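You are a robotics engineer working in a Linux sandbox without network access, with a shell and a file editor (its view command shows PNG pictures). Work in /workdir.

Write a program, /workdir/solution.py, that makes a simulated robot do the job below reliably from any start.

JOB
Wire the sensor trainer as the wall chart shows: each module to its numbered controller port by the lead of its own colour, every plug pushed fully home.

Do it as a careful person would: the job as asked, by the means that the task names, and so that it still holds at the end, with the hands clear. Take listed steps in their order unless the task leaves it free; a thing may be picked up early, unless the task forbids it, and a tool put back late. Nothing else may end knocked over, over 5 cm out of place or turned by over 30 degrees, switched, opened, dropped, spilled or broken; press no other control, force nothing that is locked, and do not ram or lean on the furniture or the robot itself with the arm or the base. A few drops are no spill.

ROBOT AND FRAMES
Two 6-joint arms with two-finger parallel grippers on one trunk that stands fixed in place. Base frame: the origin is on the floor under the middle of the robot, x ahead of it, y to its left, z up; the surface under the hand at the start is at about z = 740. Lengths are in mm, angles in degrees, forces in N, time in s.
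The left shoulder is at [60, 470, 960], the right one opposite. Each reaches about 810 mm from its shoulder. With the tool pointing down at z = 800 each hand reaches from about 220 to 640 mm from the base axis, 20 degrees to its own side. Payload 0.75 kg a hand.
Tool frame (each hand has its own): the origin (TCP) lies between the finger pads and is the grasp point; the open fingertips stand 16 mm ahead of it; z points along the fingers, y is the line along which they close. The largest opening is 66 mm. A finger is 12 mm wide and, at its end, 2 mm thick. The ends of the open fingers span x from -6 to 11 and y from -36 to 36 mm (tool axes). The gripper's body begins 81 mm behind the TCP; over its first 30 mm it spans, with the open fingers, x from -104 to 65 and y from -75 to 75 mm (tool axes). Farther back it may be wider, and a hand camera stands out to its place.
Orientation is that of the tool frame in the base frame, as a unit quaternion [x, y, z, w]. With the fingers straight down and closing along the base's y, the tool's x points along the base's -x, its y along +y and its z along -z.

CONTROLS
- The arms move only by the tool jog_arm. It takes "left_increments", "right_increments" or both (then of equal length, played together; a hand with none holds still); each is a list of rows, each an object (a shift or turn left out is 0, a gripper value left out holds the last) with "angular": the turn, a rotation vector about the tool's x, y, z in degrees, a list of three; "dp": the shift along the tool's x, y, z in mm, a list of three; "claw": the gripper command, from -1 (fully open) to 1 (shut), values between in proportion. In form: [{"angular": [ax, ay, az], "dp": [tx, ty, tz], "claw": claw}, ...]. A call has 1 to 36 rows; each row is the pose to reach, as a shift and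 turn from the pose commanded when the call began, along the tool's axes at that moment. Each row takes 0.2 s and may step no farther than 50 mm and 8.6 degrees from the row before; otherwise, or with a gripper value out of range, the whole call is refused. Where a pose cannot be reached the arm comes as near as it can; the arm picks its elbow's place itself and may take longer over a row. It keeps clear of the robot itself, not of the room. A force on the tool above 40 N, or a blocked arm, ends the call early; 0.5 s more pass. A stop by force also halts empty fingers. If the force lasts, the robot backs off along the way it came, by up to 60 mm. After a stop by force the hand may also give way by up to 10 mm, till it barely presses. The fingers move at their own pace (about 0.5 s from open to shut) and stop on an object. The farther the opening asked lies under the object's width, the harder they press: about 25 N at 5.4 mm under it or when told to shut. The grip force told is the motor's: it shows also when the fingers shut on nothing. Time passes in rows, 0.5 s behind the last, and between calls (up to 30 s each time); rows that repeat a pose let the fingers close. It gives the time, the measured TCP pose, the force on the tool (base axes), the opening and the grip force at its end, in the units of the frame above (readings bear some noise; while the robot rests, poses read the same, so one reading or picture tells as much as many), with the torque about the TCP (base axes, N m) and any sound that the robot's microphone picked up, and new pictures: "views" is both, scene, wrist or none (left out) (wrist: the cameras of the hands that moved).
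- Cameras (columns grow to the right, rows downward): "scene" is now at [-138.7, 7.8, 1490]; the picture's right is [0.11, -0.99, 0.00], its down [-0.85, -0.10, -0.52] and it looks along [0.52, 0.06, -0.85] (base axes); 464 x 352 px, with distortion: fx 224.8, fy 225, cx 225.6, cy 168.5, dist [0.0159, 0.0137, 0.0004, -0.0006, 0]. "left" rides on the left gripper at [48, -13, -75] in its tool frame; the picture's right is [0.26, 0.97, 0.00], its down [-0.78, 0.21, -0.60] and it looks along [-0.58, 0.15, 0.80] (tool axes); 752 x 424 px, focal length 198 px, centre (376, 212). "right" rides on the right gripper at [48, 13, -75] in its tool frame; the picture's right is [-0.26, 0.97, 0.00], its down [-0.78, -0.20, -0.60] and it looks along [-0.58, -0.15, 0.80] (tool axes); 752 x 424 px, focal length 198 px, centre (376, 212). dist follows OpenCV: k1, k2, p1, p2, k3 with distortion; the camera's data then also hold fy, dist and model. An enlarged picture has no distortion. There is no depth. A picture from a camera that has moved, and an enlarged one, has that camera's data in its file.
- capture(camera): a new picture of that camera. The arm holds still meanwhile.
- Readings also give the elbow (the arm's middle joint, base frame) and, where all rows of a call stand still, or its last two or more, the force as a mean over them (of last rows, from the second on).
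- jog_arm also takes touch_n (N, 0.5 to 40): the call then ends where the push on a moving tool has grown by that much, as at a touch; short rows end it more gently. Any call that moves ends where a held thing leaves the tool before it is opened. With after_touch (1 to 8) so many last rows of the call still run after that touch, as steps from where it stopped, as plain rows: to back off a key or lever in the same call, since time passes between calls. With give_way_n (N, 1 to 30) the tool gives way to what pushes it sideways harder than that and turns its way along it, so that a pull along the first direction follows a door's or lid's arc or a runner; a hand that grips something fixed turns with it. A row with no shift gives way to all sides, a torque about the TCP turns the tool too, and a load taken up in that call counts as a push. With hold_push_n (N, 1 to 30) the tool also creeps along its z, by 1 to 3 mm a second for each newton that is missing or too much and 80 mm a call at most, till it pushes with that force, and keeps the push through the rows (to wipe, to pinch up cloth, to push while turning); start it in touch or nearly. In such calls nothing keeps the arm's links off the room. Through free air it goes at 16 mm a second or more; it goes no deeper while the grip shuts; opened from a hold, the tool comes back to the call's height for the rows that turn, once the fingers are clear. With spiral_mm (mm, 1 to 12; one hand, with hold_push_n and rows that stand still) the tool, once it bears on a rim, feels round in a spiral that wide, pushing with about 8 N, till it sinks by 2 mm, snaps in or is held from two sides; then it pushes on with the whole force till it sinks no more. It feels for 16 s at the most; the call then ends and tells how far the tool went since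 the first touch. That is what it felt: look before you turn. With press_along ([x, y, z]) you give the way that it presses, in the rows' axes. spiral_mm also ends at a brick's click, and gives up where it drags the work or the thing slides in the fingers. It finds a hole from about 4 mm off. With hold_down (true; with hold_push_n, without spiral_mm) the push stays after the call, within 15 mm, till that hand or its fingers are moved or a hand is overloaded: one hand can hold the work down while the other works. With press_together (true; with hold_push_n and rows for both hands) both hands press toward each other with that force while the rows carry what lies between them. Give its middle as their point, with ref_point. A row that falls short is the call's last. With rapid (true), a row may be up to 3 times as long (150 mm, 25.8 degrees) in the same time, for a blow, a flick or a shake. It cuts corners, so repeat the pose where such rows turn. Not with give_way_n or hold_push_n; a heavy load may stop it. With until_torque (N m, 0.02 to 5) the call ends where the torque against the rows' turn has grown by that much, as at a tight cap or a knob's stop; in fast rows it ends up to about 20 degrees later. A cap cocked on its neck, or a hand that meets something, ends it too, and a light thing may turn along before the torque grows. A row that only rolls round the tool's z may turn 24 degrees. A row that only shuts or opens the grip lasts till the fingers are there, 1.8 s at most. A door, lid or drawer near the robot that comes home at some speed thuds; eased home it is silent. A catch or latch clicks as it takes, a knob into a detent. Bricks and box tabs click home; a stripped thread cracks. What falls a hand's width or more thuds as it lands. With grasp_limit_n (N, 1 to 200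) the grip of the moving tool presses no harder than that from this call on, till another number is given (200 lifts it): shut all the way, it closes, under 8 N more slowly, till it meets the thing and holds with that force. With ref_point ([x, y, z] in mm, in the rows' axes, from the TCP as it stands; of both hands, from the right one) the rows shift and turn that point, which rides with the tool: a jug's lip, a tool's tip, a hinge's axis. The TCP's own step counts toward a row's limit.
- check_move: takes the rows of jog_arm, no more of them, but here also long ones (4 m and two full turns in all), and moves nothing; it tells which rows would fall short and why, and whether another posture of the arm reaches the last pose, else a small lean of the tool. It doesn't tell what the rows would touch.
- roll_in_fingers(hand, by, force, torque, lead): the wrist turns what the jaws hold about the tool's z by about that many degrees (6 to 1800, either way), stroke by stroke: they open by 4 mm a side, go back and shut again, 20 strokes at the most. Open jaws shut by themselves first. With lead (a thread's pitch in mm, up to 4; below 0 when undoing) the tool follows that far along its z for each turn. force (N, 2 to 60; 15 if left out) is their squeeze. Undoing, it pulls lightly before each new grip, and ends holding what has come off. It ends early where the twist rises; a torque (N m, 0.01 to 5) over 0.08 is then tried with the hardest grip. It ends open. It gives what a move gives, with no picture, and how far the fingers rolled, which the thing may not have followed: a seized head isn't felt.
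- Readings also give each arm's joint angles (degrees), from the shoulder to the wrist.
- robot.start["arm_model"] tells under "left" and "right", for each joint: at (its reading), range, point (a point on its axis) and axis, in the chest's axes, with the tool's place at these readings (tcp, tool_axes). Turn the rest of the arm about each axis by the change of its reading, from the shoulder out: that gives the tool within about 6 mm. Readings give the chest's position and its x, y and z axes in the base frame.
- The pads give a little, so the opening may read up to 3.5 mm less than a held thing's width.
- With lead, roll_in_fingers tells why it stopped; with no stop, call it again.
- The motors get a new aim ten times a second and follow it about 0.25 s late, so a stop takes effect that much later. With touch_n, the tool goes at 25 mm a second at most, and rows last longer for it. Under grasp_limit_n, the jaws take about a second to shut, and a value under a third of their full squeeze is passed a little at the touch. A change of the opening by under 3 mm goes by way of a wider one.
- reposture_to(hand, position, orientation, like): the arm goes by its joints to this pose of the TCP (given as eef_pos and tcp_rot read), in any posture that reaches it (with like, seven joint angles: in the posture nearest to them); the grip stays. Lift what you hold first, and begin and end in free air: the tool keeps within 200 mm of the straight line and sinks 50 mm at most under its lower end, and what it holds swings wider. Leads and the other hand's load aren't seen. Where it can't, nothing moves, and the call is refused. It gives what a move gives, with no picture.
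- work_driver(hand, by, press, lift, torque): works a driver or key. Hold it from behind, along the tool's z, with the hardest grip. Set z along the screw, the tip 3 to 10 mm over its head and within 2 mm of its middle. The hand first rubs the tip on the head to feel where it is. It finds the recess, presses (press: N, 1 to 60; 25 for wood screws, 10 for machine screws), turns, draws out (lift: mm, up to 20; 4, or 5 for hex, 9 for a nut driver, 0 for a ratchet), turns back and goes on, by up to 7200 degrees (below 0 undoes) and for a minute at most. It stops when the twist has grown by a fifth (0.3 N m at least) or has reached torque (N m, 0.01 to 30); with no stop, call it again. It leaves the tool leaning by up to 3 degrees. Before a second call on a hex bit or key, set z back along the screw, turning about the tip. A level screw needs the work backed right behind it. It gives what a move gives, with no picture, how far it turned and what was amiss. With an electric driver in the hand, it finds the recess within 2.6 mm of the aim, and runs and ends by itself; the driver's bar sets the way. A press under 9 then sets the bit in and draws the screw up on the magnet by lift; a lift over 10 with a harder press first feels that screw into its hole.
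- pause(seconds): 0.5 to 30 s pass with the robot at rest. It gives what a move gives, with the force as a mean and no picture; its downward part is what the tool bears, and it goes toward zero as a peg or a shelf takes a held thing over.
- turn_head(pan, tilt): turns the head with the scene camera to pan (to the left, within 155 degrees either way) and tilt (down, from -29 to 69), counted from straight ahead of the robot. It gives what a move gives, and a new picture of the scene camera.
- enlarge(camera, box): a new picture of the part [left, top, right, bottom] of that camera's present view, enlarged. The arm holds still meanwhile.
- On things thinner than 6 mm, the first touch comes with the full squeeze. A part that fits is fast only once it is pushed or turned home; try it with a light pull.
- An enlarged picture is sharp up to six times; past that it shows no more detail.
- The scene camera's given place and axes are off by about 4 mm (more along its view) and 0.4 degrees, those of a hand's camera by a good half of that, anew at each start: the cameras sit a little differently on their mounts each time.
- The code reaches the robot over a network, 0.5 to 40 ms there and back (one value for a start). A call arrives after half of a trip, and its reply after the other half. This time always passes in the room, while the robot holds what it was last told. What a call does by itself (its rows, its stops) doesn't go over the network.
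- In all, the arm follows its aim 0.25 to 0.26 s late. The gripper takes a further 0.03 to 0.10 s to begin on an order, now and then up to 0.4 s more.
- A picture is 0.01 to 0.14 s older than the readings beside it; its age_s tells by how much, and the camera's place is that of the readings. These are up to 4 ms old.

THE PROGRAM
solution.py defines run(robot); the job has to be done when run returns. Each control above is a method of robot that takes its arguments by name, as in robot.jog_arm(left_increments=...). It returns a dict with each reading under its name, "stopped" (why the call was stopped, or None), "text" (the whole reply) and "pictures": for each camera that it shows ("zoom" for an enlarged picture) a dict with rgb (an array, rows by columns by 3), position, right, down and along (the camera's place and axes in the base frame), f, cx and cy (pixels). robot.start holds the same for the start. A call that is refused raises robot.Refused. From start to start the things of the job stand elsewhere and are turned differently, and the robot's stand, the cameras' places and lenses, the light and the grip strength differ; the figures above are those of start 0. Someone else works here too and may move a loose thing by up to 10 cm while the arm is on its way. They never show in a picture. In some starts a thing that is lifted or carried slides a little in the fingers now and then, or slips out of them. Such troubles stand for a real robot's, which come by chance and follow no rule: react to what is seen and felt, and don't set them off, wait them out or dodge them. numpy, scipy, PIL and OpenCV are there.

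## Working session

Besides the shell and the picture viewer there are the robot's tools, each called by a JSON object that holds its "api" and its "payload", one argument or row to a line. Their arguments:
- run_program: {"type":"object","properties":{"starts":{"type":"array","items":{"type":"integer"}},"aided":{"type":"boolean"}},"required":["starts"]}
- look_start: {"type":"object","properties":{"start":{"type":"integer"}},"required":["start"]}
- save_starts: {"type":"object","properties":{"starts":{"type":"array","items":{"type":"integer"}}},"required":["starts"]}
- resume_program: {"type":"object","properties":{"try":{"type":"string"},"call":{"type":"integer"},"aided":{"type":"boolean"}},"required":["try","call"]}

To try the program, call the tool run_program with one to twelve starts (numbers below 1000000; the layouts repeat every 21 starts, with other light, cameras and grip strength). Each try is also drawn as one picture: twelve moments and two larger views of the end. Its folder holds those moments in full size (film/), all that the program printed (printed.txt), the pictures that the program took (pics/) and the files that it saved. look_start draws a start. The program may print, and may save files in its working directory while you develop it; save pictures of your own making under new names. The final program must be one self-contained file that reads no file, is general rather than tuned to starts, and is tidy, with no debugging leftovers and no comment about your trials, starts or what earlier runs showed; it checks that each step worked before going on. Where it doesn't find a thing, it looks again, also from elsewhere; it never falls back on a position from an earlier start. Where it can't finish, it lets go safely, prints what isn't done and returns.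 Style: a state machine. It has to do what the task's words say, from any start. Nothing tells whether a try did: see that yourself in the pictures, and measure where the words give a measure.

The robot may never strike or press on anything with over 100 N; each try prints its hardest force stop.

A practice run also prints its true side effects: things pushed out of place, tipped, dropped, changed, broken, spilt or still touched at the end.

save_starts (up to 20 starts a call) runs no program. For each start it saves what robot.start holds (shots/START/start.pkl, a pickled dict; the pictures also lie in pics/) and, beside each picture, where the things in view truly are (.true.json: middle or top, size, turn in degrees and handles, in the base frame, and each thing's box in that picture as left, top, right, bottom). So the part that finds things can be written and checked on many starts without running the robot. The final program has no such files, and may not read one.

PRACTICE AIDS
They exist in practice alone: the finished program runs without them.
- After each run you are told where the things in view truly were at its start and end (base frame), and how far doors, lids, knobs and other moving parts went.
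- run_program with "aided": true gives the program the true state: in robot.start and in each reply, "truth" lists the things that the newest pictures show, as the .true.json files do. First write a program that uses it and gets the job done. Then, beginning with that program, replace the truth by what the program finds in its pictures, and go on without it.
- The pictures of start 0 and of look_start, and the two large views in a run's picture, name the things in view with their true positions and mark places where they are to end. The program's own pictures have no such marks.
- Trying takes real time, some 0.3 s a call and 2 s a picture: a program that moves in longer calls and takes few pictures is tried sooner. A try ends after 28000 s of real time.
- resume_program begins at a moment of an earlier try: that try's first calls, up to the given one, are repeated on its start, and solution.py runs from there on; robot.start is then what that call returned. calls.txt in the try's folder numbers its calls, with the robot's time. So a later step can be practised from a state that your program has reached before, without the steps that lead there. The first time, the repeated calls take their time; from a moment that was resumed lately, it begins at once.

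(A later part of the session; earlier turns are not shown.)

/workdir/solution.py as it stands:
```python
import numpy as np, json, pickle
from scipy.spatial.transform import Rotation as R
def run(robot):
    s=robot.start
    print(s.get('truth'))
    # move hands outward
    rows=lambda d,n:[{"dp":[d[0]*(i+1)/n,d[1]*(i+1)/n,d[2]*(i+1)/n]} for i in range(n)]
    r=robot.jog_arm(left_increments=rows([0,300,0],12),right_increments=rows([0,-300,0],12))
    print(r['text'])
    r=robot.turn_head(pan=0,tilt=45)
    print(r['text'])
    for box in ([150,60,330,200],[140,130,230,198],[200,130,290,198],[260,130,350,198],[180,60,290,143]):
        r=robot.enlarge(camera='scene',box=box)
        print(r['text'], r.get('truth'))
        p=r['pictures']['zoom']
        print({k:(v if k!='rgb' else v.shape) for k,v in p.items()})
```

{"api": "run_program", "payload": {
  "starts": [0],
  "aided": true
}}

```text
start 0: the program ran to its end; ended at 4 s after 7 calls; force stops 0; side effects: none; picture: runs/003_start0/film.png
truly, at the start (base frame, mm): red patch lead middle [352.0, 161.0, 754.0]; red plug middle [473.0, 189.0, 758.0], turned -89.0 degrees; red plug middle [474.0, 137.0, 758.0], turned -89.0 degrees; yellow patch lead middle [350.0, 279.0, 754.0]; yellow plug middle [471.0, 307.0, 758.0], turned -89.0 degrees; yellow plug middle [472.0, 255.0, 758.0], turned -89.0 degrees; blue patch lead middle [355.0, 43.0, 754.0]; blue plug middle [475.0, 71.0, 758.0], turned -89.0 degrees; blue plug middle [476.0, 19.0, 758.0], turned -89.0 degrees; green patch lead middle [356.0, -75.0, 754.0]; green plug middle [477.0, -47.0, 758.0], turned -89.0 degrees; green plug middle [478.0, -99.0, 758.0], turned -89.0 degrees; white patch lead middle [360.0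, -311.0, 754.0]; white plug middle [481.0, -283.0, 758.0], turned -89.0 degrees; white plug middle [482.0, -335.0, 758.0], turned -89.0 degrees; orange patch lead middle [358.0, -193.0, 754.0]
truly, at the end (base frame, mm): red patch lead middle [352.0, 161.0, 754.0]; red plug middle [473.0, 189.0, 758.0], turned -89.0 degrees; red plug middle [474.0, 137.0, 758.0], turned -89.0 degrees; yellow patch lead middle [350.0, 279.0, 754.0]; yellow plug middle [471.0, 307.0, 758.0], turned -89.0 degrees; yellow plug middle [472.0, 255.0, 758.0], turned -89.0 degrees; blue patch lead middle [355.0, 43.0, 754.0]; blue plug middle [475.0, 71.0, 758.0], turned -89.0 degrees; blue plug middle [476.0, 19.0, 758.0], turned -89.0 degrees; green patch lead middle [356.0, -75.0, 754.0]; green plug middle [477.0, -47.0, 758.0], turned -89.0 degrees; green plug middle [478.0, -99.0, 758.0], turned -89.0 degrees; white patch lead middle [360.0, -311.0, 754.0]; white plug middle [481.0, -283.0, 758.0], turned -89.0 degrees; white plug middle [482.0, -335.0, 758.0], turned -89.0 degrees; orange patch lead middle [358.0, -193.0, 754.0]
, 'foot_top_z': [752.0, 764.0]}, {'name': 'red plug', 'centre': [474.0, 137.0, 758.0], 'size': [12.0, 12.0, 50.0], 'yaw': -89.0, 'tilt': 90, 'foot_top_z': [752.0, 764.0]}, {'name': 'yellow patch lead', 'centre': [350.0, 279.0, 754.0], 'corners': [[449.0, 255.0, 758.0], [448.0, 307.0, 758.0], [268.0, 296.0, 754.0], [270.0, 260.0, 754.0]], 'top_z': 758.0}, {'name': 'yellow plug', 'centre': [471.0, 307.0, 758.0], 'size': [12.0, 12.0, 50.0], 'yaw': -89.0, 'tilt': 90, 'foot_top_z': [752.0, 764.0]}, {'name': 'yellow plug', 'centre': [472.0, 255.0, 758.0], 'size': [12.0, 12.0, 50.0], 'yaw': -89.0, 'tilt': 90, 'foot_top_z': [752.0, 764.0]}, {'name': 'blue patch lead',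 'centre': [355.0, 43.0, 754.0], 'corners': [[453.0, 19.0, 758.0], [452.0, 71.0, 758.0], [276.0, 63.0, 754.0], [278.0, 22.0, 754.0]], 'top_z': 758.0}, {'name': 'blue plug', 'centre': [475.0, 71.0, 758.0], 'size': [12.0, 12.0, 50.0], 'yaw': -89.0, 'tilt': 90, 'foot_top_z': [752.0, 764.0]}, {'name': 'blue plug', 'centre': [476.0, 19.0, 758.0], 'size': [12.0, 12.0, 50.0], 'yaw': -89.0, 'tilt': 90, 'foot_top_z': [752.0, 764.0]}, {'name': 'green patch lead', 'centre': [356.0, -75.0, 754.0], 'corners': [[455.0, -99.0, 758.0], [454.0, -47.0, 758.0], [278.0, -61.0, 754.0], [278.0, -99.0, 754.0]], 'top_z': 758.0}, {'name': 'green plug', 'centre': [477.0, -47.0, 758.0], 'size': [12.0, 12.0, 50.0], 'yaw': -89.0, 'tilt': 90, 'foot_top_z': [752.0, 764.0]}, {'name': 'green plug', 'centre': [478.0, -99.0, 758.0], 'size': [12.0, 12.0, 50.0], 'yaw': -89.0, 'tilt': 90, 'foot_top_z': [752.0, 764.0]}, {'name': 'white patch lead', 'centre': [360.0, -311.0, 754.0], 'corners': [[459.0, -335.0, 758.0], [458.0, -283.0, 758.0], [282.0, -297.0, 754.0], [282.0, -335.0, 754.0]], 'top_z': 758.0}, {'name': 'white plug', 'centre': [481.0, -283.0, 758.0], 'size': [12.0, 12.0, 50.0], 'yaw': -89.0, 'tilt': 90, 'foot_top_z': [752.0, 764.0]}, {'name': 'white plug', 'centre': [482.0, -335.0, 758.0], 'size': [12.0, 12.0, 50.0], 'yaw': -89.0, 'tilt': 90, 'foot_top_z': [752.0, 764.0]}, {'name': 'orange patch lead', 'centre': [358.0, -193.0, 754.0], 'corners': [[457.0, -217.0, 758.0], [456.0, -165.0, 758.0], [276.0, -176.0, 754.0], [278.0, -212.0, 754.0]], 'top_z': 758.0}]
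{'position': array([-124.7,    0. , 1508.2]), 'right': array([ 9.e-04, -1.e+00,  0.e+00]), 'down': array([-7.061e-01, -6.000e-04, -7.081e-01]), 'along': array([ 7.081e-01,  6.000e-04, -7.061e-01]), 'f': 948.9, 'cx': 192.4, 'cy': 458.6, 'age_s': 0.055, 'rgb': (354, 464, 3)}
```

```bash
cd /workdir; ls runs/003_start0 runs/003_start0/*/; cat runs/003_start0/calls.txt; cut -c1-600 runs/003_start0/printed.txt | head -70
```

```text
runs/003_start0:
calls.txt
film
film.png
pics
printed.txt
solution.py

runs/003_start0/film/:
00_0s.png
01_0s.png
02_0s.png
03_4s.png
04_4s.png
05_4s.png
06_4s.png
07_4s.png
08_4s.png
09_4s.png
10_4s.png
11_4s.png

runs/003_start0/pics/:
000_left.json
000_left.png
000_right.json
000_right.png
000_scene.json
000_scene.png
002_scene.json
002_scene.png
003_zoom.json
003_zoom.png
004_zoom.json
004_zoom.png
005_zoom.json
005_zoom.png
006_zoom.json
006_zoom.png
007_zoom.json
007_zoom.png
1 2.9 s jog_arm
2 4.1 s turn_head
3 4.1 s enlarge
4 4.1 s enlarge
5 4.2 s enlarge
6 4.2 s enlarge
7 4.2 s enlarge
[{'name': 'red patch lead', 'centre': [352.0, 161.0, 754.0], 'corners': [[451.0, 137.0, 758.0], [450.0, 189.0, 758.0], [273.0, 176.0, 754.0], [269.0, 140.0, 754.0]], 'top_z': 758.0}, {'name': 'red plug', 'centre': [473.0, 189.0, 758.0], 'size': [12.0, 12.0, 50.0], 'yaw': -89.0, 'tilt': 90, 'foot_top_z': [752.0, 764.0]}, {'name': 'red plug', 'centre': [474.0, 137.0, 758.0], 'size': [12.0, 12.0, 50.0], 'yaw': -89.0, 'tilt': 90, 'foot_top_z': [752.0, 764.0]}, {'name': 'yellow patch lead', 'centre': [350.0, 279.0, 754.0], 'corners': [[449.0, 255.0, 758.0], [448.0, 307.0, 758.0], [268.0, 296.0, 754
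clock: 2.9
left_eef_pos: [271.7, 408.8, 1091.0]
left_tcp_rot: [0.002, 1.0, 0.001, -0.003]
left_contact_force: [4.1, -1.7, 2.6]
left_ft_torque: [-0.05, -0.12, 0.01]
left_finger_gap: 66.0
left_finger_force: 0.0
left_joint angles: [16.1, -25.7, 0.0, 109.1, 0.0, 97.0, 15.9]
left_elbow: [-14.0, 491.0, 1256.3]
right_eef_pos: [276.6, -395.0, 1067.3]
right_tcp_rot: [-0.002, 1.0, 0.0, -0.005]
right_contact_force: [4.0, 2.1, 1.9]
right_ft_torque: [0.06, -0.17, -0.02]
right_finger_gap: 66.0
right_finger_force: 0.0
right_joint angles: [19.0, -24.2, 0.0, 112.5, 0.2, 92.3, 18.7]
right_elbow: [-5.1, -491.9, 1258.1]
left joints allow a turn about the tool's z of: [190.0, -160.0]
right joints allow a turn about the tool's z of: [150.0, -190.0]
chest position: [-0.0, -0.2, 959.9]
chest axes: [[1.0, 0.0, 0.0], [0.0, 1.0, 0.0], [0.0, 0.0, 1.0]]
head pan, tilt: [6.5, 58.7]
clock: 4.1
left_eef_pos: [271.2, 409.1, 1090.9]
left_tcp_rot: [0.002, 1.0, 0.001, -0.003]
left_contact_force: [4.1, -2.0, 2.2]
left_ft_torque: [-0.06, -0.11, 0.0]
left_finger_gap: 66.0
left_finger_force: 0.1
left_joint angles: [16.1, -25.8, 0.0, 109.2, 0.0, 97.1, 15.8]
left_elbow: [-14.0, 491.0, 1256.3]
right_eef_pos: [276.3, -395.1, 1067.0]
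right_tcp_rot: [-0.002, 1.0, 0.0, -0.005]
right_contact_force: [5.0, 2.1, 2.0]
right_ft_torque: [0.03, -0.15, -0.01]
right_finger_gap: 66.0
right_finger_force: 0.0
right_joint angles: [18.9, -24.2, 0.0, 112.6, 0.2, 92.3, 18.7]
right_elbow: [-5.1, -491.9, 1258.1]
chest position: [-0.0, -0.2, 959.9]
chest axes: [[1.0, 0.0, 0.0], [0.0, 1.0, 0.0], [0.0, 0.0, 1.0]]
head pan, tilt: [0.1, 44.9]
2.54 times; it has an f, cx and cy of its own [{'name': 'red patch lead', 'centre': [352.0, 161.0, 754.0], 'corners': [[451.0, 137.0, 758.0], [450.0, 189.0, 758.0], [273.0, 176.0, 754.0], [269.0, 140.0, 754.0]], 'top_z': 758.0}, {'name': 'red plug', 'centre': [473.0, 189.0, 758.0], 'size': [12.0, 12.0, 50.0], 'yaw': -89.0, 'tilt': 90, 'foot_top_z': [752.0, 764.0]}, {'name': 'red plug', 'centre': [474.0, 137.0, 758.0], 'size': [12.0, 12.0, 50.0], 'yaw': -89.0, 'tilt': 90, 'foot_top_z': [752.0, 764.0]}, {'name': 'yellow patch lead', 'centre': [350.0, 279.0, 754.0], 'corners': [[449.0, 255.0, 758
{'position': array([-124.7,    0. , 1508.2]), 'right': array([ 9.e-04, -1.e+00,  0.e+00]), 'down': array([-7.061e-01, -6.000e-04, -7.081e-01]), 'along': array([ 7.081e-01,  6.000e-04, -7.061e-01]), 'f': 571.6, 'cx': 195.5, 'cy': 274.4, 'age_s': 0.052, 'rgb': (354, 464, 3)}
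5.17 times; it has an f, cx and cy of its own [{'name': 'red patch lead', 'centre': [352.0, 161.0, 754.0], 'corners': [[451.0, 137.0, 758.0], [450.0, 189.0, 758.0], [273.0, 176.0, 754.0], [269.0, 140.0, 754.0]], 'top_z': 758.0}, {'name': 'red plug', 'centre': [473.0, 189.0, 758.0], 'size': [12.0, 12.0, 50.0], 'yaw': -89.0, 'tilt': 90, 'foot_top_z': [752.0, 764.0]}, {'name': 'red plug', 'centre': [474.0, 137.0, 758.0], 'size': [12.0, 12.0, 50.0], 'yaw': -89.0, 'tilt': 90, 'foot_top_z': [752.0, 764.0]}, {'name': 'yellow patch lead', 'centre': [350.0, 279.0, 754.0], 'corners': [[449.0, 255.0, 758
{'position': array([-124.7,    0. , 1508.2]), 'right': array([ 9.e-04, -1.e+00,  0.e+00]), 'down': array([-7.061e-01, -6.000e-04, -7.081e-01]), 'along': array([ 7.081e-01,  6.000e-04, -7.061e-01]), 'f': 1161.9, 'cx': 440.9, 'cy': 200.3, 'age_s': 0.029, 'rgb': (354, 464, 3)}
5.16 times; it has an f, cx and cy of its own [{'name': 'red patch lead', 'centre': [352.0, 161.0, 754.0], 'corners': [[451.0, 137.0, 758.0], [450.0, 189.0, 758.0], [273.0, 176.0, 754.0], [269.0, 140.0, 754.0]], 'top_z': 758.0}, {'name': 'red plug', 'centre': [473.0, 189.0, 758.0], 'size': [12.0, 12.0, 50.0], 'yaw': -89.0, 'tilt': 90, 'foot_top_z': [752.0, 764.0]}, {'name': 'red plug', 'centre': [474.0, 137.0, 758.0], 'size': [12.0, 12.0, 50.0], 'yaw': -89.0, 'tilt': 90, 'foot_top_z': [752.0, 764.0]}, {'name': 'yellow patch lead', 'centre': [350.0, 279.0, 754.0], 'corners': [[449.0, 255.0, 758
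{'position': array([-124.7,    0. , 1508.2]), 'right': array([ 9.e-04, -1.e+00,  0.e+00]), 'down': array([-7.061e-01, -6.000e-04, -7.081e-01]), 'along': array([ 7.081e-01,  6.000e-04, -7.061e-01]), 'f': 1159.8, 'cx': 131.9, 'cy': 200.2, 'age_s': 0.049, 'rgb': (354, 464, 3)}
5.19 times; it has an f, cx and cy of its own [{'name': 'red patch lead', 'centre': [352.0, 161.0, 754.0], 'corners': [[451.0, 137.0, 758.0], [450.0, 189.0, 758.0], [273.0, 176.0, 754.0], [269.0, 140.0, 754.0]], 'top_z': 758.0}, {'name': 'red plug', 'centre': [473.0, 189.0, 758.0], 'size': [12.0, 12.0, 50.0], 'yaw': -89.0, 'tilt': 90, 'foot_top_z': [752.0, 764.0]}, {'name': 'red plug', 'centre': [474.0, 137.0, 758.0], 'size': [12.0, 12.0, 50.0], 'yaw': -89.0, 'tilt': 90, 'foot_top_z': [752.0, 764.0]}, {'name': 'yellow patch lead', 'centre': [350.0, 279.0, 754.0], 'corners': [[449.0, 255.0, 758
{'position': array([-124.7,    0. , 1508.2]), 'right': array([ 9.e-04, -1.e+00,  0.e+00]), 'down': array([-7.061e-01, -6.000e-04, -7.081e-01]), 'along': array([ 7.081e-01,  6.000e-04, -7.061e-01]), 'f': 1167.2, 'cx': -178.7, 'cy': 200.4, 'age_s': 0.035, 'rgb': (354, 464, 3)}
4.22 times; it has an f, cx and cy of its own [{'name': 'red patch lead', 'centre': [352.0, 161.0, 754.0], 'corners': [[451.0, 137.0, 758.0], [450.0, 189.0, 758.0], [273.0, 176.0, 754.0], [269.0, 140.0, 754.0]], 'top_z': 758.0}, {'name': 'red plug', 'centre': [473.0, 189.0, 758.0], 'size': [12.0, 12.0, 50.0], 'yaw': -89.0, 'tilt': 90, 'foot_top_z': [752.0, 764.0]}, {'name': 'red plug', 'centre': [474.0, 137.0, 758.0], 'size': [12.0, 12.0, 50.0], 'yaw': -89.0, 'tilt': 90, 'foot_top_z': [752.0, 764.0]}, {'name': 'yellow patch lead', 'centre': [350.0, 279.0, 754.0], 'corners': [[449.0, 255.0, 758
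{'position': array([-124.7,    0. , 1508.2]), 'right': array([ 9.e-04, -1.e+00,  0.e+00]), 'down': array([-7.061e-01, -6.000e-04, -7.081e-01]), 'along': array([ 7.081e-01,  6.000e-04, -7.061e-01]), 'f': 948.9, 'cx': 192.4, 'cy': 458.6, 'age_s': 0.055, 'rgb': (354, 464, 3)}
```

View /workdir/runs/003_start0/film.png

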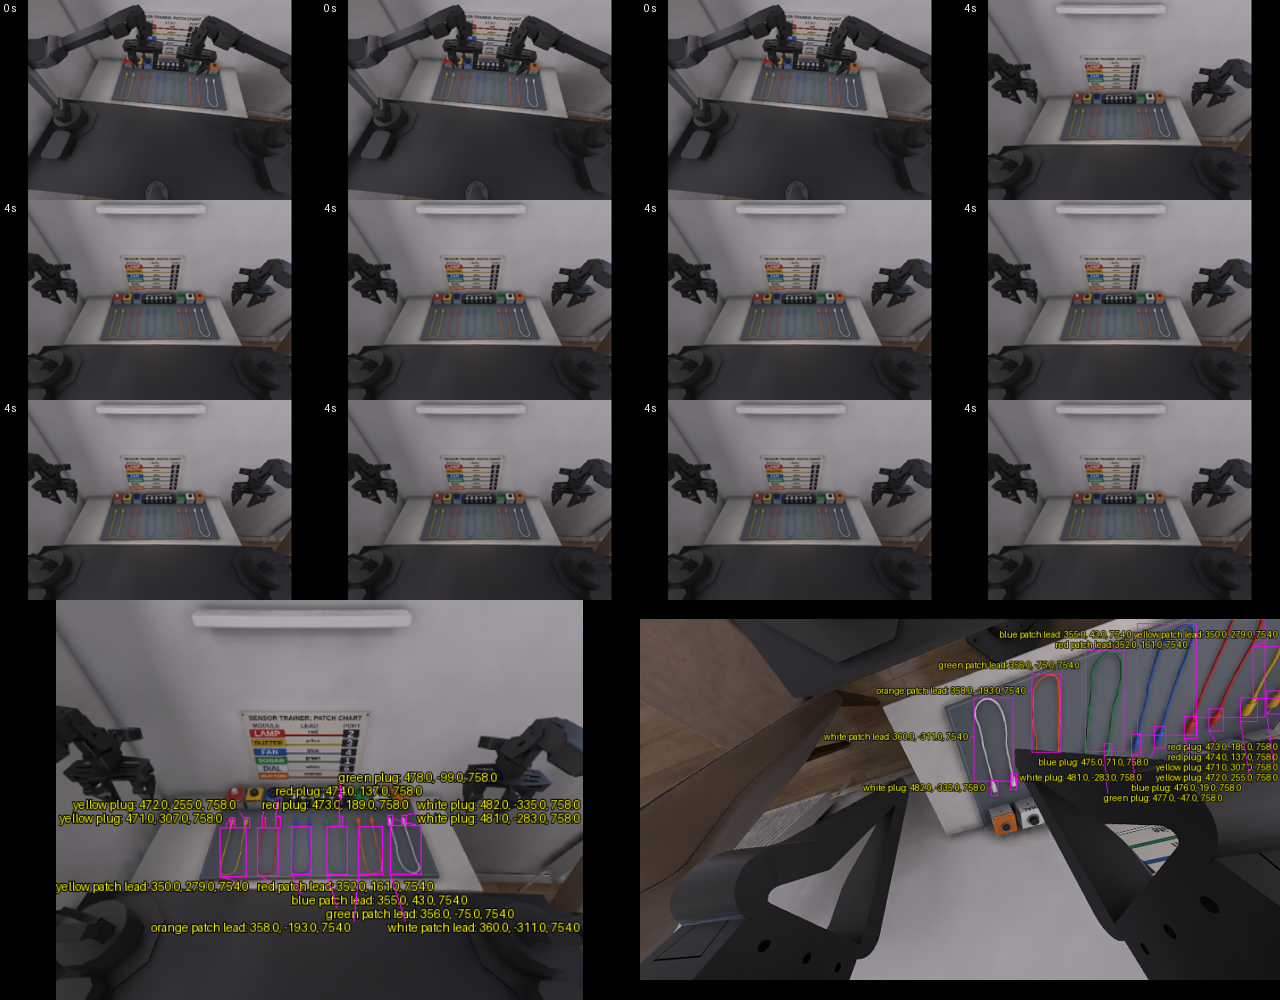

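```bash
cd /workdir; cat > tmp/m.py <<'E'
#!/usr/bin/env python3
import sys, cv2, numpy as np
# usage: m.py cols scale files...
cols=int(sys.argv[1]); sc=float(sys.argv[2]); fs=sys.argv[3:]
ims=[cv2.imread(f) for f in fs]
ims=[cv2.resize(i,None,fx=sc,fy=sc,interpolation=cv2.INTER_CUBIC if sc>1 else cv2.INTER_AREA) for i in ims]
H=max(i.shape[0] for i in ims); W=max(i.shape[1] for i in ims)
rows=(len(ims)+cols-1)//cols
m=np.zeros((rows*H,cols*W,3),np.uint8)
for k,(i,f) in enumerate(zip(ims,fs)):
    y,x=(k//cols)*H,(k%cols)*W
    m[y:y+i.shape[0],x:x+i.shape[1]]=i
    cv2.putText(m,f.split('/')[-1][:-4],(x+4,y+14),0,0.45,(0,255,255),1)
cv2.imwrite('/workdir/tmp/m.png',m)
E
python3 tmp/m.py 2 2 runs/003_start0/pics/00[4-7]_zoom.png
```

```text
(no output)
```

View /workdir/tmp/m.png

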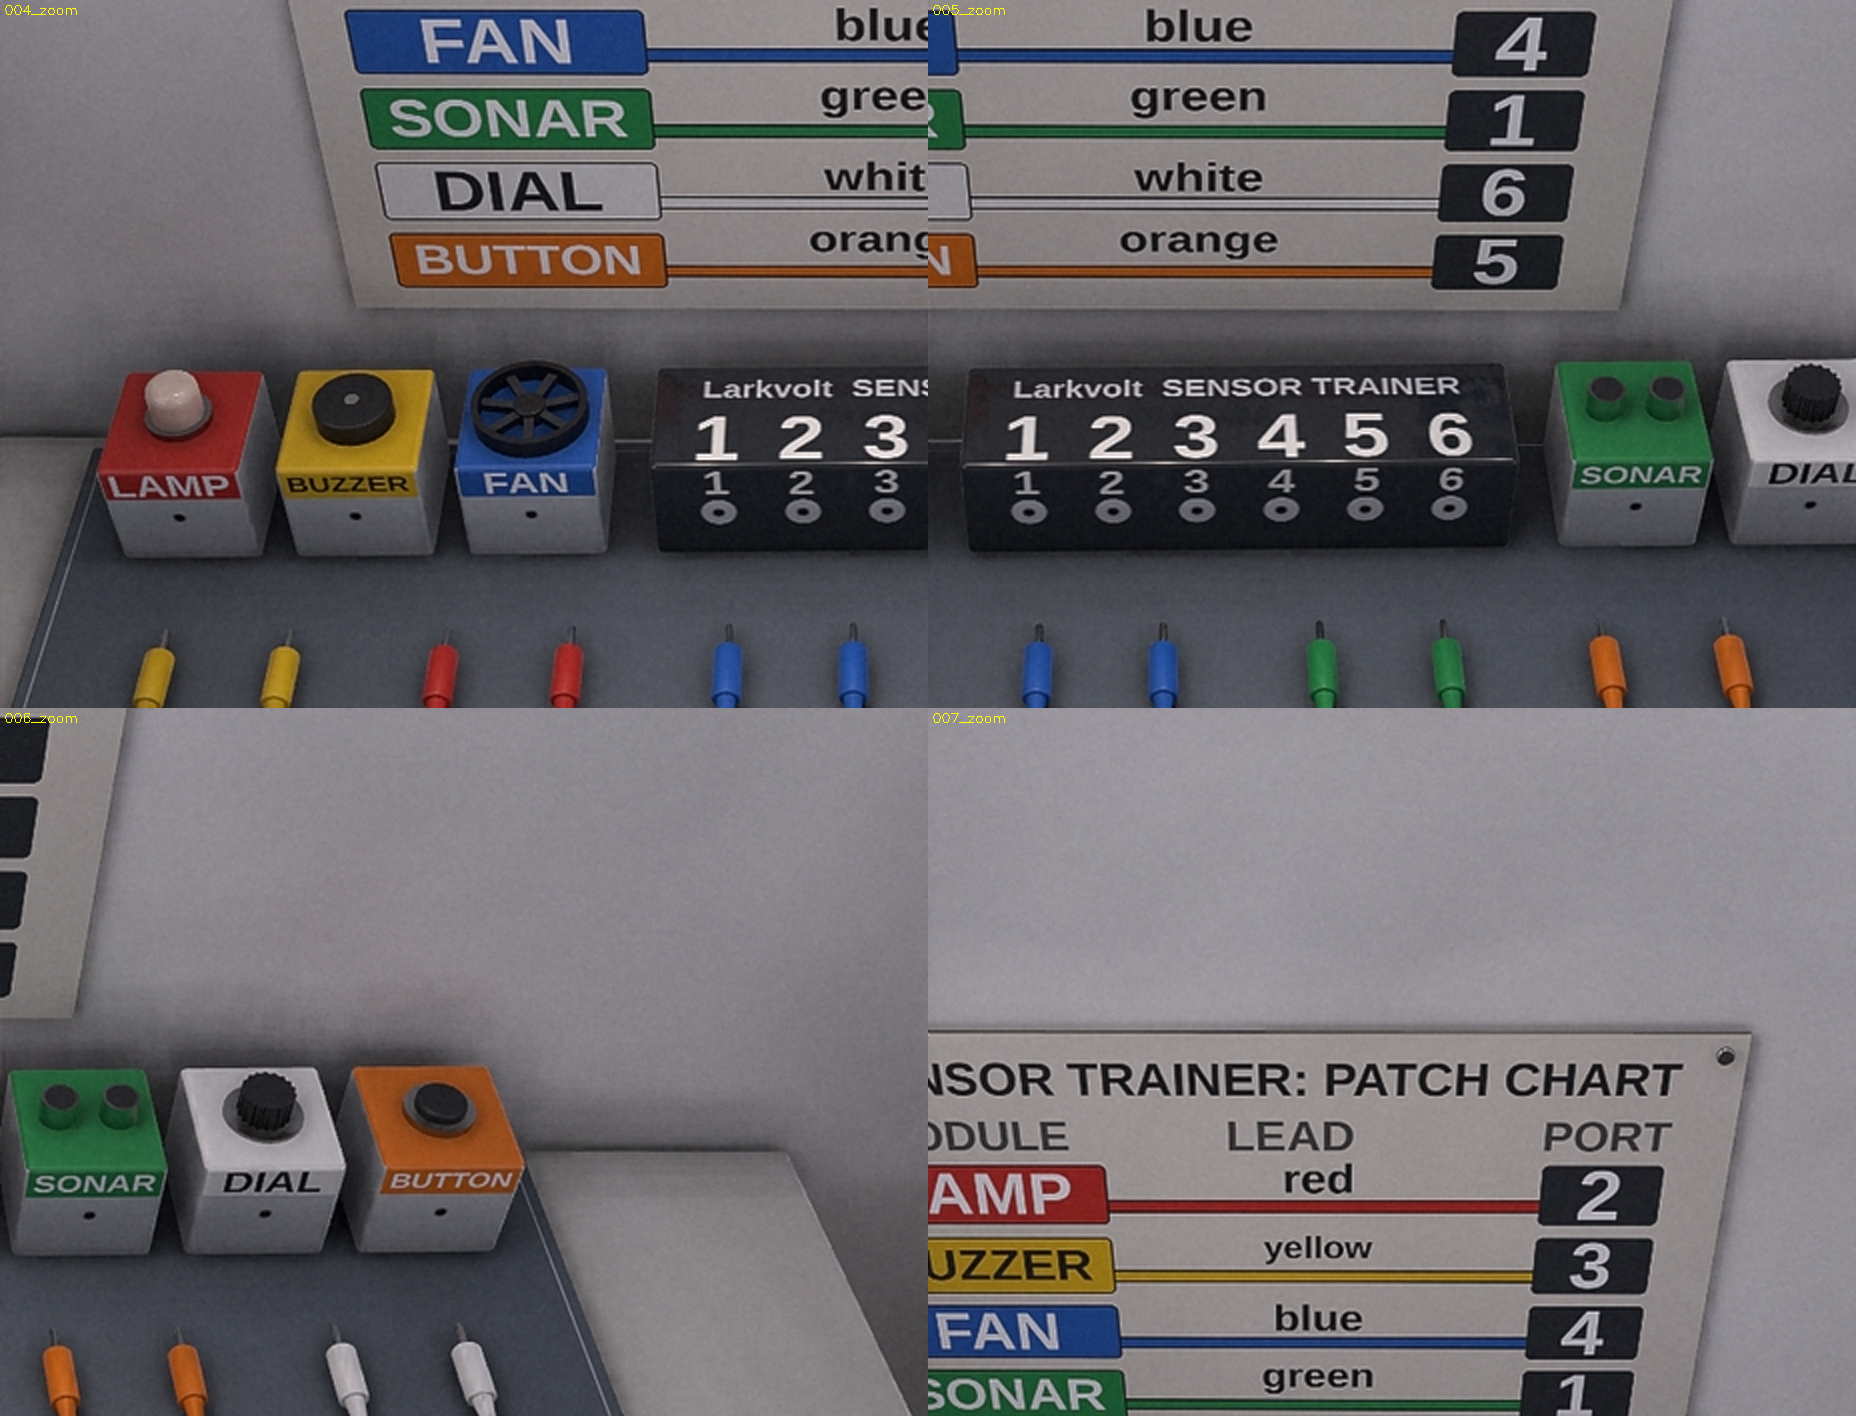

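```bash
cd /workdir; mkdir -p dev; cat > dev/base.py <<'E'
import numpy as np, json, pickle, cv2
from scipy.spatial.transform import Rotation as R
np.set_printoptions(precision=2,suppress=True,linewidth=150)
def ori(tilt,yaw=0):
    return R.from_euler('z',yaw,degrees=True)*R.from_euler('y',180-tilt,degrees=True)
class B:
    def __init__(s,robot):
        s.robot=robot; s.r=robot.start; s.log=[]; s.n=0
    def keep(s,name,r):
        s.n+=1
        d={k:v for k,v in r.items() if k!='pictures'}
        d['call']=name; d['n']=s.n
        d['pics']={c:{k:v for k,v in p.items() if k!='rgb'} for c,p in r.get('pictures',{}).items()}
        if 'left_eef_pos' in r: s.r=r
        else: d.update({k:v for k,v in s.r.items() if k.startswith(('left','right'))})
        s.log.append(d); pickle.dump(s.log,open('log.pkl','wb'))
        return r
    def call(s,name,**k):
        return s.keep(name,getattr(s.robot,name)(**k))
    def pose(s,h):
        return np.array(s.r[h+'_eef_pos']),R.from_quat(s.r[h+'_tcp_rot'])
    def show(s,h,tag=''):
        r=s.r;p,q=s.pose(h)
        print(s.n,tag,h,p,q.as_euler('yxz',degrees=True),'F',r[h+'_contact_force'],'gap',r[h+'_finger_gap'],r[h+'_finger_force'],'J',r[h+'_joint angles'],r.get('stopped'),r.get('sound',''))
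    def step(s,h,dp=(0,0,0),dr=None,claw=None,v=25,w=5,hold=0,**k):
        p,q=s.pose(h)
        dp=q.inv().apply(np.array(dp,float)); a=np.zeros(3) if dr is None else q.inv().apply(dr.as_rotvec(degrees=True))
        n=int(min(36-hold,max(1,np.ceil(np.linalg.norm(dp)/v),np.ceil(np.linalg.norm(a)/w))))
        rows=[{'dp':list(dp*(i+1)/n),'angular':list(a*(i+1)/n)} for i in range(n)]
        rows+= [dict(rows[-1]) for _ in range(hold)]
        if claw is not None:
            for r in rows: r['claw']=claw
        return s.call('jog_arm',**{h+'_increments':rows},**k)
    def go(s,h,pos,rot=None,**k):
        p,q=s.pose(h)
        return s.step(h,np.array(pos)-p,None if rot is None else rot*q.inv(),**k)
E
cat > dev/e1.py <<'E'
def run(robot):
    b=B(robot)
    b.step('right',[0,-300,0]); b.show('right')
    b.call('turn_head',pan=0,tilt=45)
    for tilt,pos in ((30,[430,71,860]),(30,[460,71,800]),(20,[460,71,800])):
        b.go('left',pos,ori(tilt),claw=0); b.show('left')
        b.go('left',pos,ori(tilt),views='both'); b.show('left')
        r=b.call('enlarge',camera='left',box=[250,120,500,300]); print(r['text'],r['pictures']['zoom']['rgb'].shape)
    for d in ([1,0,0],[0,1,0],[0,0,1]):
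        for k in [1]*5+[-1]*8:
            b.step('left',np.array(d)*k); b.show('left',str(np.array(d)*k))
E
cat dev/base.py dev/e1.py > solution.py
```

```text
(no output)
```

{"api": "run_program", "payload": {
  "starts": [0]
}}

```text
start 0: the program ran to its end; ended at 40 s after 50 calls; force stops 0; side effects: none; picture: runs/004_start0/film.png
truly, at the start (base frame, mm): red patch lead middle [352.0, 161.0, 754.0]; red plug middle [473.0, 189.0, 758.0], turned -89.0 degrees; red plug middle [474.0, 137.0, 758.0], turned -89.0 degrees; yellow patch lead middle [350.0, 279.0, 754.0]; yellow plug middle [471.0, 307.0, 758.0], turned -89.0 degrees; yellow plug middle [472.0, 255.0, 758.0], turned -89.0 degrees; blue patch lead middle [355.0, 43.0, 754.0]; blue plug middle [475.0, 71.0, 758.0], turned -89.0 degrees; blue plug middle [476.0, 19.0, 758.0], turned -89.0 degrees; green patch lead middle [356.0, -75.0, 754.0]; green plug middle [477.0, -47.0, 758.0], turned -89.0 degrees; green plug middle [478.0, -99.0, 758.0], turned -89.0 degrees; white patch lead middle [360.0, -311.0, 754.0]; white plug middle [481.0, -283.0, 758.0], turned -89.0 degrees; white plug middle [482.0, -335.0, 758.0], turned -89.0 degrees; orange patch lead middle [358.0, -193.0, 754.0]
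truly, at the end (base frame, mm): red patch lead middle [352.0, 161.0, 754.0]; red plug middle [473.0, 189.0, 758.0], turned -89.0 degrees; red plug middle [474.0, 137.0, 758.0], turned -89.0 degrees; yellow patch lead middle [350.0, 279.0, 754.0]; yellow plug middle [471.0, 307.0, 758.0], turned -89.0 degrees; yellow plug middle [472.0, 255.0, 758.0], turned -89.0 degrees; blue patch lead middle [355.0, 43.0, 754.0]; blue plug middle [475.0, 71.0, 758.0], turned -89.0 degrees; blue plug middle [476.0, 19.0, 758.0], turned -89.0 degrees; green patch lead middle [356.0, -75.0, 754.0]; green plug middle [477.0, -47.0, 758.0], turned -89.0 degrees; green plug middle [478.0, -99.0, 758.0], turned -89.0 degrees; white patch lead middle [360.0, -311.0, 754.0]; white plug middle [481.0, -283.0, 758.0], turned -89.0 degrees; white plug middle [482.0, -335.0, 758.0], turned -89.0 degrees; orange patch lead middle [358.0, -193.0, 754.0]
4, 0.0, 74.2, -19.6, 49.8, 61.6] None 
34 [ 0 -1  0] left [456.7  74.2 791.8] [160.66   0.32   0.17] F [-3.7, 5.4, -0.4] gap 32.9 0.1 J [50.2, 45.4, 0.0, 74.0, -19.6, 49.9, 61.6] None 
35 [ 0 -1  0] left [457.2  73.5 793.2] [160.66   0.32   0.17] F [-3.7, 4.5, -1.0] gap 32.9 0.2 J [50.2, 45.4, 0.0, 73.8, -19.6, 50.1, 61.6] None 
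36 [ 0 -1  0] left [457.3  71.5 794.8] [160.55   0.23   0.04] F [-3.6, 6.1, -0.4] gap 32.9 0.1 J [50.3, 45.4, 0.0, 73.4, -19.6, 50.2, 61.5] None 
37 [ 0 -1  0] left [456.9  70.7 795.9] [160.55   0.23   0.04] F [-3.4, 5.1, -0.5] gap 32.9 0.0 J [50.5, 45.4, 0.0, 73.2, -19.6, 50.4, 61.5] None 
38 [0 0 1] left [457.2  69.8 796.6] [160.42   0.23   0.04] F [-3.9, 6.5, 0.1] gap 32.9 0.1 J [50.5, 45.5, 0.0, 73.1, -19.6, 50.6, 61.6] None 
39 [0 0 1] left [457.3  69.7 796.7] [160.42   0.11   0.02] F [-3.9, 3.9, -0.5] gap 32.9 0.0 J [50.5, 45.5, 0.0, 73.0, -19.6, 50.6, 61.6] None 
40 [0 0 1] left [457.3  69.6 796.8] [160.42   0.11   0.02] F [-0.6, 2.5, -0.7] gap 32.9 0.0 J [50.5, 45.5, 0.0, 73.0, -19.6, 50.6, 61.6] None 
41 [0 0 1] left [457.1  69.8 796.8] [160.55   0.23   0.04] F [-1.5, 2.0, -0.4] gap 32.9 0.0 J [50.5, 45.5, 0.0, 73.0, -19.6, 50.7, 61.6] None 
42 [0 0 1] left [456.8  70.1 796.8] [160.66   0.32   0.17] F [-2.2, 2.2, -1.3] gap 32.9 0.1 J [50.5, 45.4, 0.0, 73.0, -19.5, 50.9, 61.6] None 
43 [ 0  0 -1] left [456.8  70.  797. ] [160.66   0.32   0.17] F [-1.7, 1.1, -1.6] gap 32.9 0.1 J [50.5, 45.4, 0.0, 73.0, -19.5, 50.9, 61.6] None 
44 [ 0  0 -1] left [456.9  70.  797.1] [160.66   0.21   0.15] F [-0.3, 0.8, -0.6] gap 32.9 0.0 J [50.5, 45.4, 0.0, 73.0, -19.5, 50.9, 61.6] None 
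45 [ 0  0 -1] left [456.9  70.1 797.2] [160.55   0.21   0.15] F [-0.8, 1.6, -0.2] gap 32.9 0.2 J [50.5, 45.4, 0.0, 72.9, -19.5, 50.8, 61.6] None 
46 [ 0  0 -1] left [457.1  69.6 797.3] [160.55  -0.02   0.11] F [-0.5, 1.3, 0.6] gap 32.9 0.0 J [50.5, 45.4, 0.0, 72.9, -19.5, 50.7, 61.6] None 
47 [ 0  0 -1] left [457.2  69.4 797.4] [160.42  -0.04   0.23] F [-0.7, 2.7, 0.7] gap 32.9 0.0 J [50.5, 45.4, 0.0, 72.9, -19.5, 50.7, 61.6] None 
48 [ 0  0 -1] left [457.4  69.1 797.5] [160.42  -0.15   0.21] F [-1.1, 3.7, 1.2] gap 32.9 0.0 J [50.5, 45.4, 0.0, 72.9, -19.5, 50.6, 61.7] None 
49 [ 0  0 -1] left [457.5  68.9 797.5] [160.42  -0.15   0.21] F [-3.8, 4.2, 0.4] gap 32.9 0.0 J [50.5, 45.4, 0.0, 72.9, -19.5, 50.5, 61.7] None 
50 [ 0  0 -1] left [457.8  68.4 797.5] [160.19  -0.25   0.07] F [-1.3, 2.0, 1.4] gap 32.9 0.1 J [50.5, 45.4, 0.0, 72.9, -19.6, 50.3, 61.7] None
```

```bash
cd /workdir; cut -c1-130 runs/004_start0/printed.txt | head -38; ls runs/004_start0 runs/004_start0/pics; python3 tmp/m.py 2 1.2 runs/004_start0/pics/00{4_left,5_zoom,7_left,8_zoom}.png runs/004_start0/pics/01{0_left,1_zoom}.png
```

```text
1  right [ 274.2 -392.8 1063. ] [-179.54    0.      0.23] F [4.8, 1.8, 1.1] gap 66.0 0.0 J [19.7, -24.5, 0.0, 113.6, 0.2, 91.5, 19
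3  left [428.1  71.1 861.4] [150.68   0.44   0.12] F [-3.7, 6.2, 1.6] gap 32.9 0.0 J [56.0, 34.1, 0.0, 83.6, -32.2, 49.9, 74.3] No
4  left [432.   67.6 862.7] [149.51  -0.74  -0.32] F [1.4, -2.3, 2.3] gap 32.9 0.0 J [55.9, 34.1, 0.0, 83.8, -33.5, 48.4, 75.3] No
2.36 times; it has an f, cx and cy of its own (424, 752, 3)
6  left [457.4  75.4 797.3] [150.2    0.52   0.26] F [-4.1, 6.2, 2.7] gap 32.9 0.1 J [53.1, 43.0, 0.0, 81.1, -35.9, 43.4, 77.0] No
7  left [460.5  69.7 800.1] [149.87  -0.05  -0.25] F [-4.6, 7.0, 1.4] gap 32.9 0.1 J [53.1, 43.3, 0.0, 79.9, -35.5, 43.3, 76.2] No
2.36 times; it has an f, cx and cy of its own (424, 752, 3)
9  left [461.3  71.5 800.1] [159.85  -0.04   0.23] F [-6.0, 7.6, 2.0] gap 32.9 0.1 J [50.2, 45.2, 0.0, 73.0, -20.1, 50.5, 61.7] No
10  left [459.9  70.7 799.7] [160.19   0.02  -0.11] F [-1.0, 1.0, 0.5] gap 32.9 0.1 J [50.2, 45.2, 0.0, 72.9, -19.5, 50.6, 61.0] N
2.36 times; it has an f, cx and cy of its own (424, 752, 3)
12 [1 0 0] left [459.8  70.5 799.6] [160.3   -0.09  -0.13] F [-2.7, 3.2, 0.4] gap 32.9 0.0 J [50.2, 45.2, 0.0, 72.8, -19.5, 50.6, 
13 [1 0 0] left [459.8  70.4 799.6] [160.3   -0.07  -0.25] F [-6.0, 5.6, 2.0] gap 32.9 0.0 J [50.2, 45.3, 0.0, 72.8, -19.4, 50.6, 
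14 [1 0 0] left [461.1  69.8 800.1] [160.3   -0.19  -0.27] F [-5.9, 7.4, 1.2] gap 32.9 0.0 J [50.1, 45.3, 0.0, 72.6, -19.3, 50.6, 
15 [1 0 0] left [461.9  70.5 799.9] [160.3   -0.21  -0.15] F [-7.0, 6.6, 1.4] gap 32.9 0.0 J [50.0, 45.4, 0.0, 72.5, -19.3, 50.6, 
16 [1 0 0] left [462.8  69.7 800.3] [160.19  -0.19  -0.27] F [-5.8, 8.5, 1.8] gap 32.9 0.2 J [50.0, 45.5, 0.0, 72.1, -19.2, 50.7, 
17 [-1  0  0] left [462.9  69.7 800.3] [160.19  -0.19  -0.27] F [-4.1, 3.0, 0.7] gap 32.9 0.2 J [50.0, 45.6, 0.0, 72.1, -19.2, 50.
18 [-1  0  0] left [462.9  69.7 800.2] [160.19  -0.32  -0.17] F [-3.3, 3.8, 0.8] gap 32.9 0.1 J [50.0, 45.6, 0.0, 72.1, -19.2, 50.
19 [-1  0  0] left [462.9  69.7 800.2] [160.19  -0.34  -0.06] F [1.3, -1.7, 1.5] gap 32.9 0.0 J [50.0, 45.6, 0.0, 72.1, -19.2, 50.
20 [-1  0  0] left [462.9  69.7 800.1] [160.19  -0.34  -0.06] F [1.7, -1.7, 1.6] gap 32.9 0.1 J [50.0, 45.6, 0.0, 72.2, -19.2, 50.
21 [-1  0  0] left [461.7  70.5 798.3] [160.42  -0.25   0.07] F [2.9, -3.0, 0.1] gap 32.9 0.0 J [50.0, 45.6, 0.0, 72.5, -19.3, 50.
22 [-1  0  0] left [461.3  70.3 798.1] [160.42  -0.25   0.07] F [4.1, -3.7, 0.6] gap 32.9 0.0 J [50.1, 45.6, 0.0, 72.5, -19.3, 50.
23 [-1  0  0] left [459.5  70.7 796.3] [160.42  -0.15   0.21] F [4.9, -3.4, 1.1] gap 32.9 0.0 J [50.2, 45.5, 0.0, 72.9, -19.4, 50.
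24 [-1  0  0] left [459.3  70.9 796. ] [160.42  -0.06   0.34] F [3.8, -4.7, -0.3] gap 32.9 0.0 J [50.2, 45.5, 0.0, 73.0, -19.5, 50
25 [0 1 0] left [457.9  71.2 794.6] [160.55  -0.02   0.11] F [4.5, -5.4, -0.8] gap 32.9 0.0 J [50.3, 45.5, 0.0, 73.3, -19.6, 50.1,
26 [0 1 0] left [457.8  71.3 794.5] [160.55  -0.02   0.11] F [4.5, -5.2, 0.0] gap 32.9 0.1 J [50.3, 45.5, 0.0, 73.3, -19.6, 50.1, 
27 [0 1 0] left [456.1  72.8 792. ] [160.66   0.23   0.04] F [5.7, -7.3, -1.6] gap 32.9 0.0 J [50.3, 45.5, 0.0, 73.9, -19.6, 49.9,
28 [0 1 0] left [456.1  74.2 790.4] [160.77   0.23   0.04] F [4.5, -7.0, -1.4] gap 32.9 0.1 J [50.2, 45.5, 0.0, 74.2, -19.6, 49.6,
29 [0 1 0] left [455.5  75.  789.8] [160.77   0.34   0.06] F [6.4, -8.0, -3.3] gap 32.9 0.2 J [50.2, 45.5, 0.0, 74.4, -19.6, 49.6,
30 [ 0 -1  0] left [455.6  75.  789.9] [160.77   0.34   0.06] F [1.2, -1.2, -2.1] gap 32.9 0.1 J [50.2, 45.5, 0.0, 74.4, -19.6, 49
31 [ 0 -1  0] left [455.6  75.  790. ] [160.77   0.34   0.06] F [1.5, -2.2, -1.2] gap 32.9 0.1 J [50.2, 45.4, 0.0, 74.4, -19.6, 49
32 [ 0 -1  0] left [455.7  74.9 790.2] [160.77   0.34   0.06] F [-1.5, 2.1, -1.8] gap 32.9 0.1 J [50.2, 45.4, 0.0, 74.4, -19.6, 49
33 [ 0 -1  0] left [456.   74.7 791. ] [160.77   0.45   0.08] F [-1.6, 3.5, -1.6] gap 32.9 0.0 J [50.2, 45.4, 0.0, 74.2, -19.6, 49
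34 [ 0 -1  0] left [456.7  74.2 791.8] [160.66   0.32   0.17] F [-3.7, 5.4, -0.4] gap 32.9 0.1 J [50.2, 45.4, 0.0, 74.0, -19.6, 49
35 [ 0 -1  0] left [457.2  73.5 793.2] [160.66   0.32   0.17] F [-3.7, 4.5, -1.0] gap 32.9 0.2 J [50.2, 45.4, 0.0, 73.8, -19.6, 50
36 [ 0 -1  0] left [457.3  71.5 794.8] [160.55   0.23   0.04] F [-3.6, 6.1, -0.4] gap 32.9 0.1 J [50.3, 45.4, 0.0, 73.4, -19.6, 50
37 [ 0 -1  0] left [456.9  70.7 795.9] [160.55   0.23   0.04] F [-3.4, 5.1, -0.5] gap 32.9 0.0 J [50.5, 45.4, 0.0, 73.2, -19.6, 50
38 [0 0 1] left [457.2  69.8 796.6] [160.42   0.23   0.04] F [-3.9, 6.5, 0.1] gap 32.9 0.1 J [50.5, 45.5, 0.0, 73.1, -19.6, 50.6, 
39 [0 0 1] left [457.3  69.7 796.7] [160.42   0.11   0.02] F [-3.9, 3.9, -0.5] gap 32.9 0.0 J [50.5, 45.5, 0.0, 73.0, -19.6, 50.6,
runs/004_start0:
calls.txt
film
film.png
log.pkl
pics
printed.txt
solution.py

runs/004_start0/pics:
000_left.json
000_left.png
000_right.json
000_right.png
000_scene.json
000_scene.png
002_scene.json
002_scene.png
004_left.json
004_left.png
004_scene.json
004_scene.png
005_zoom.json
005_zoom.png
007_left.json
007_left.png
007_scene.json
007_scene.png
008_zoom.json
008_zoom.png
010_left.json
010_left.png
010_scene.json
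010_scene.png
011_zoom.json
011_zoom.png
```

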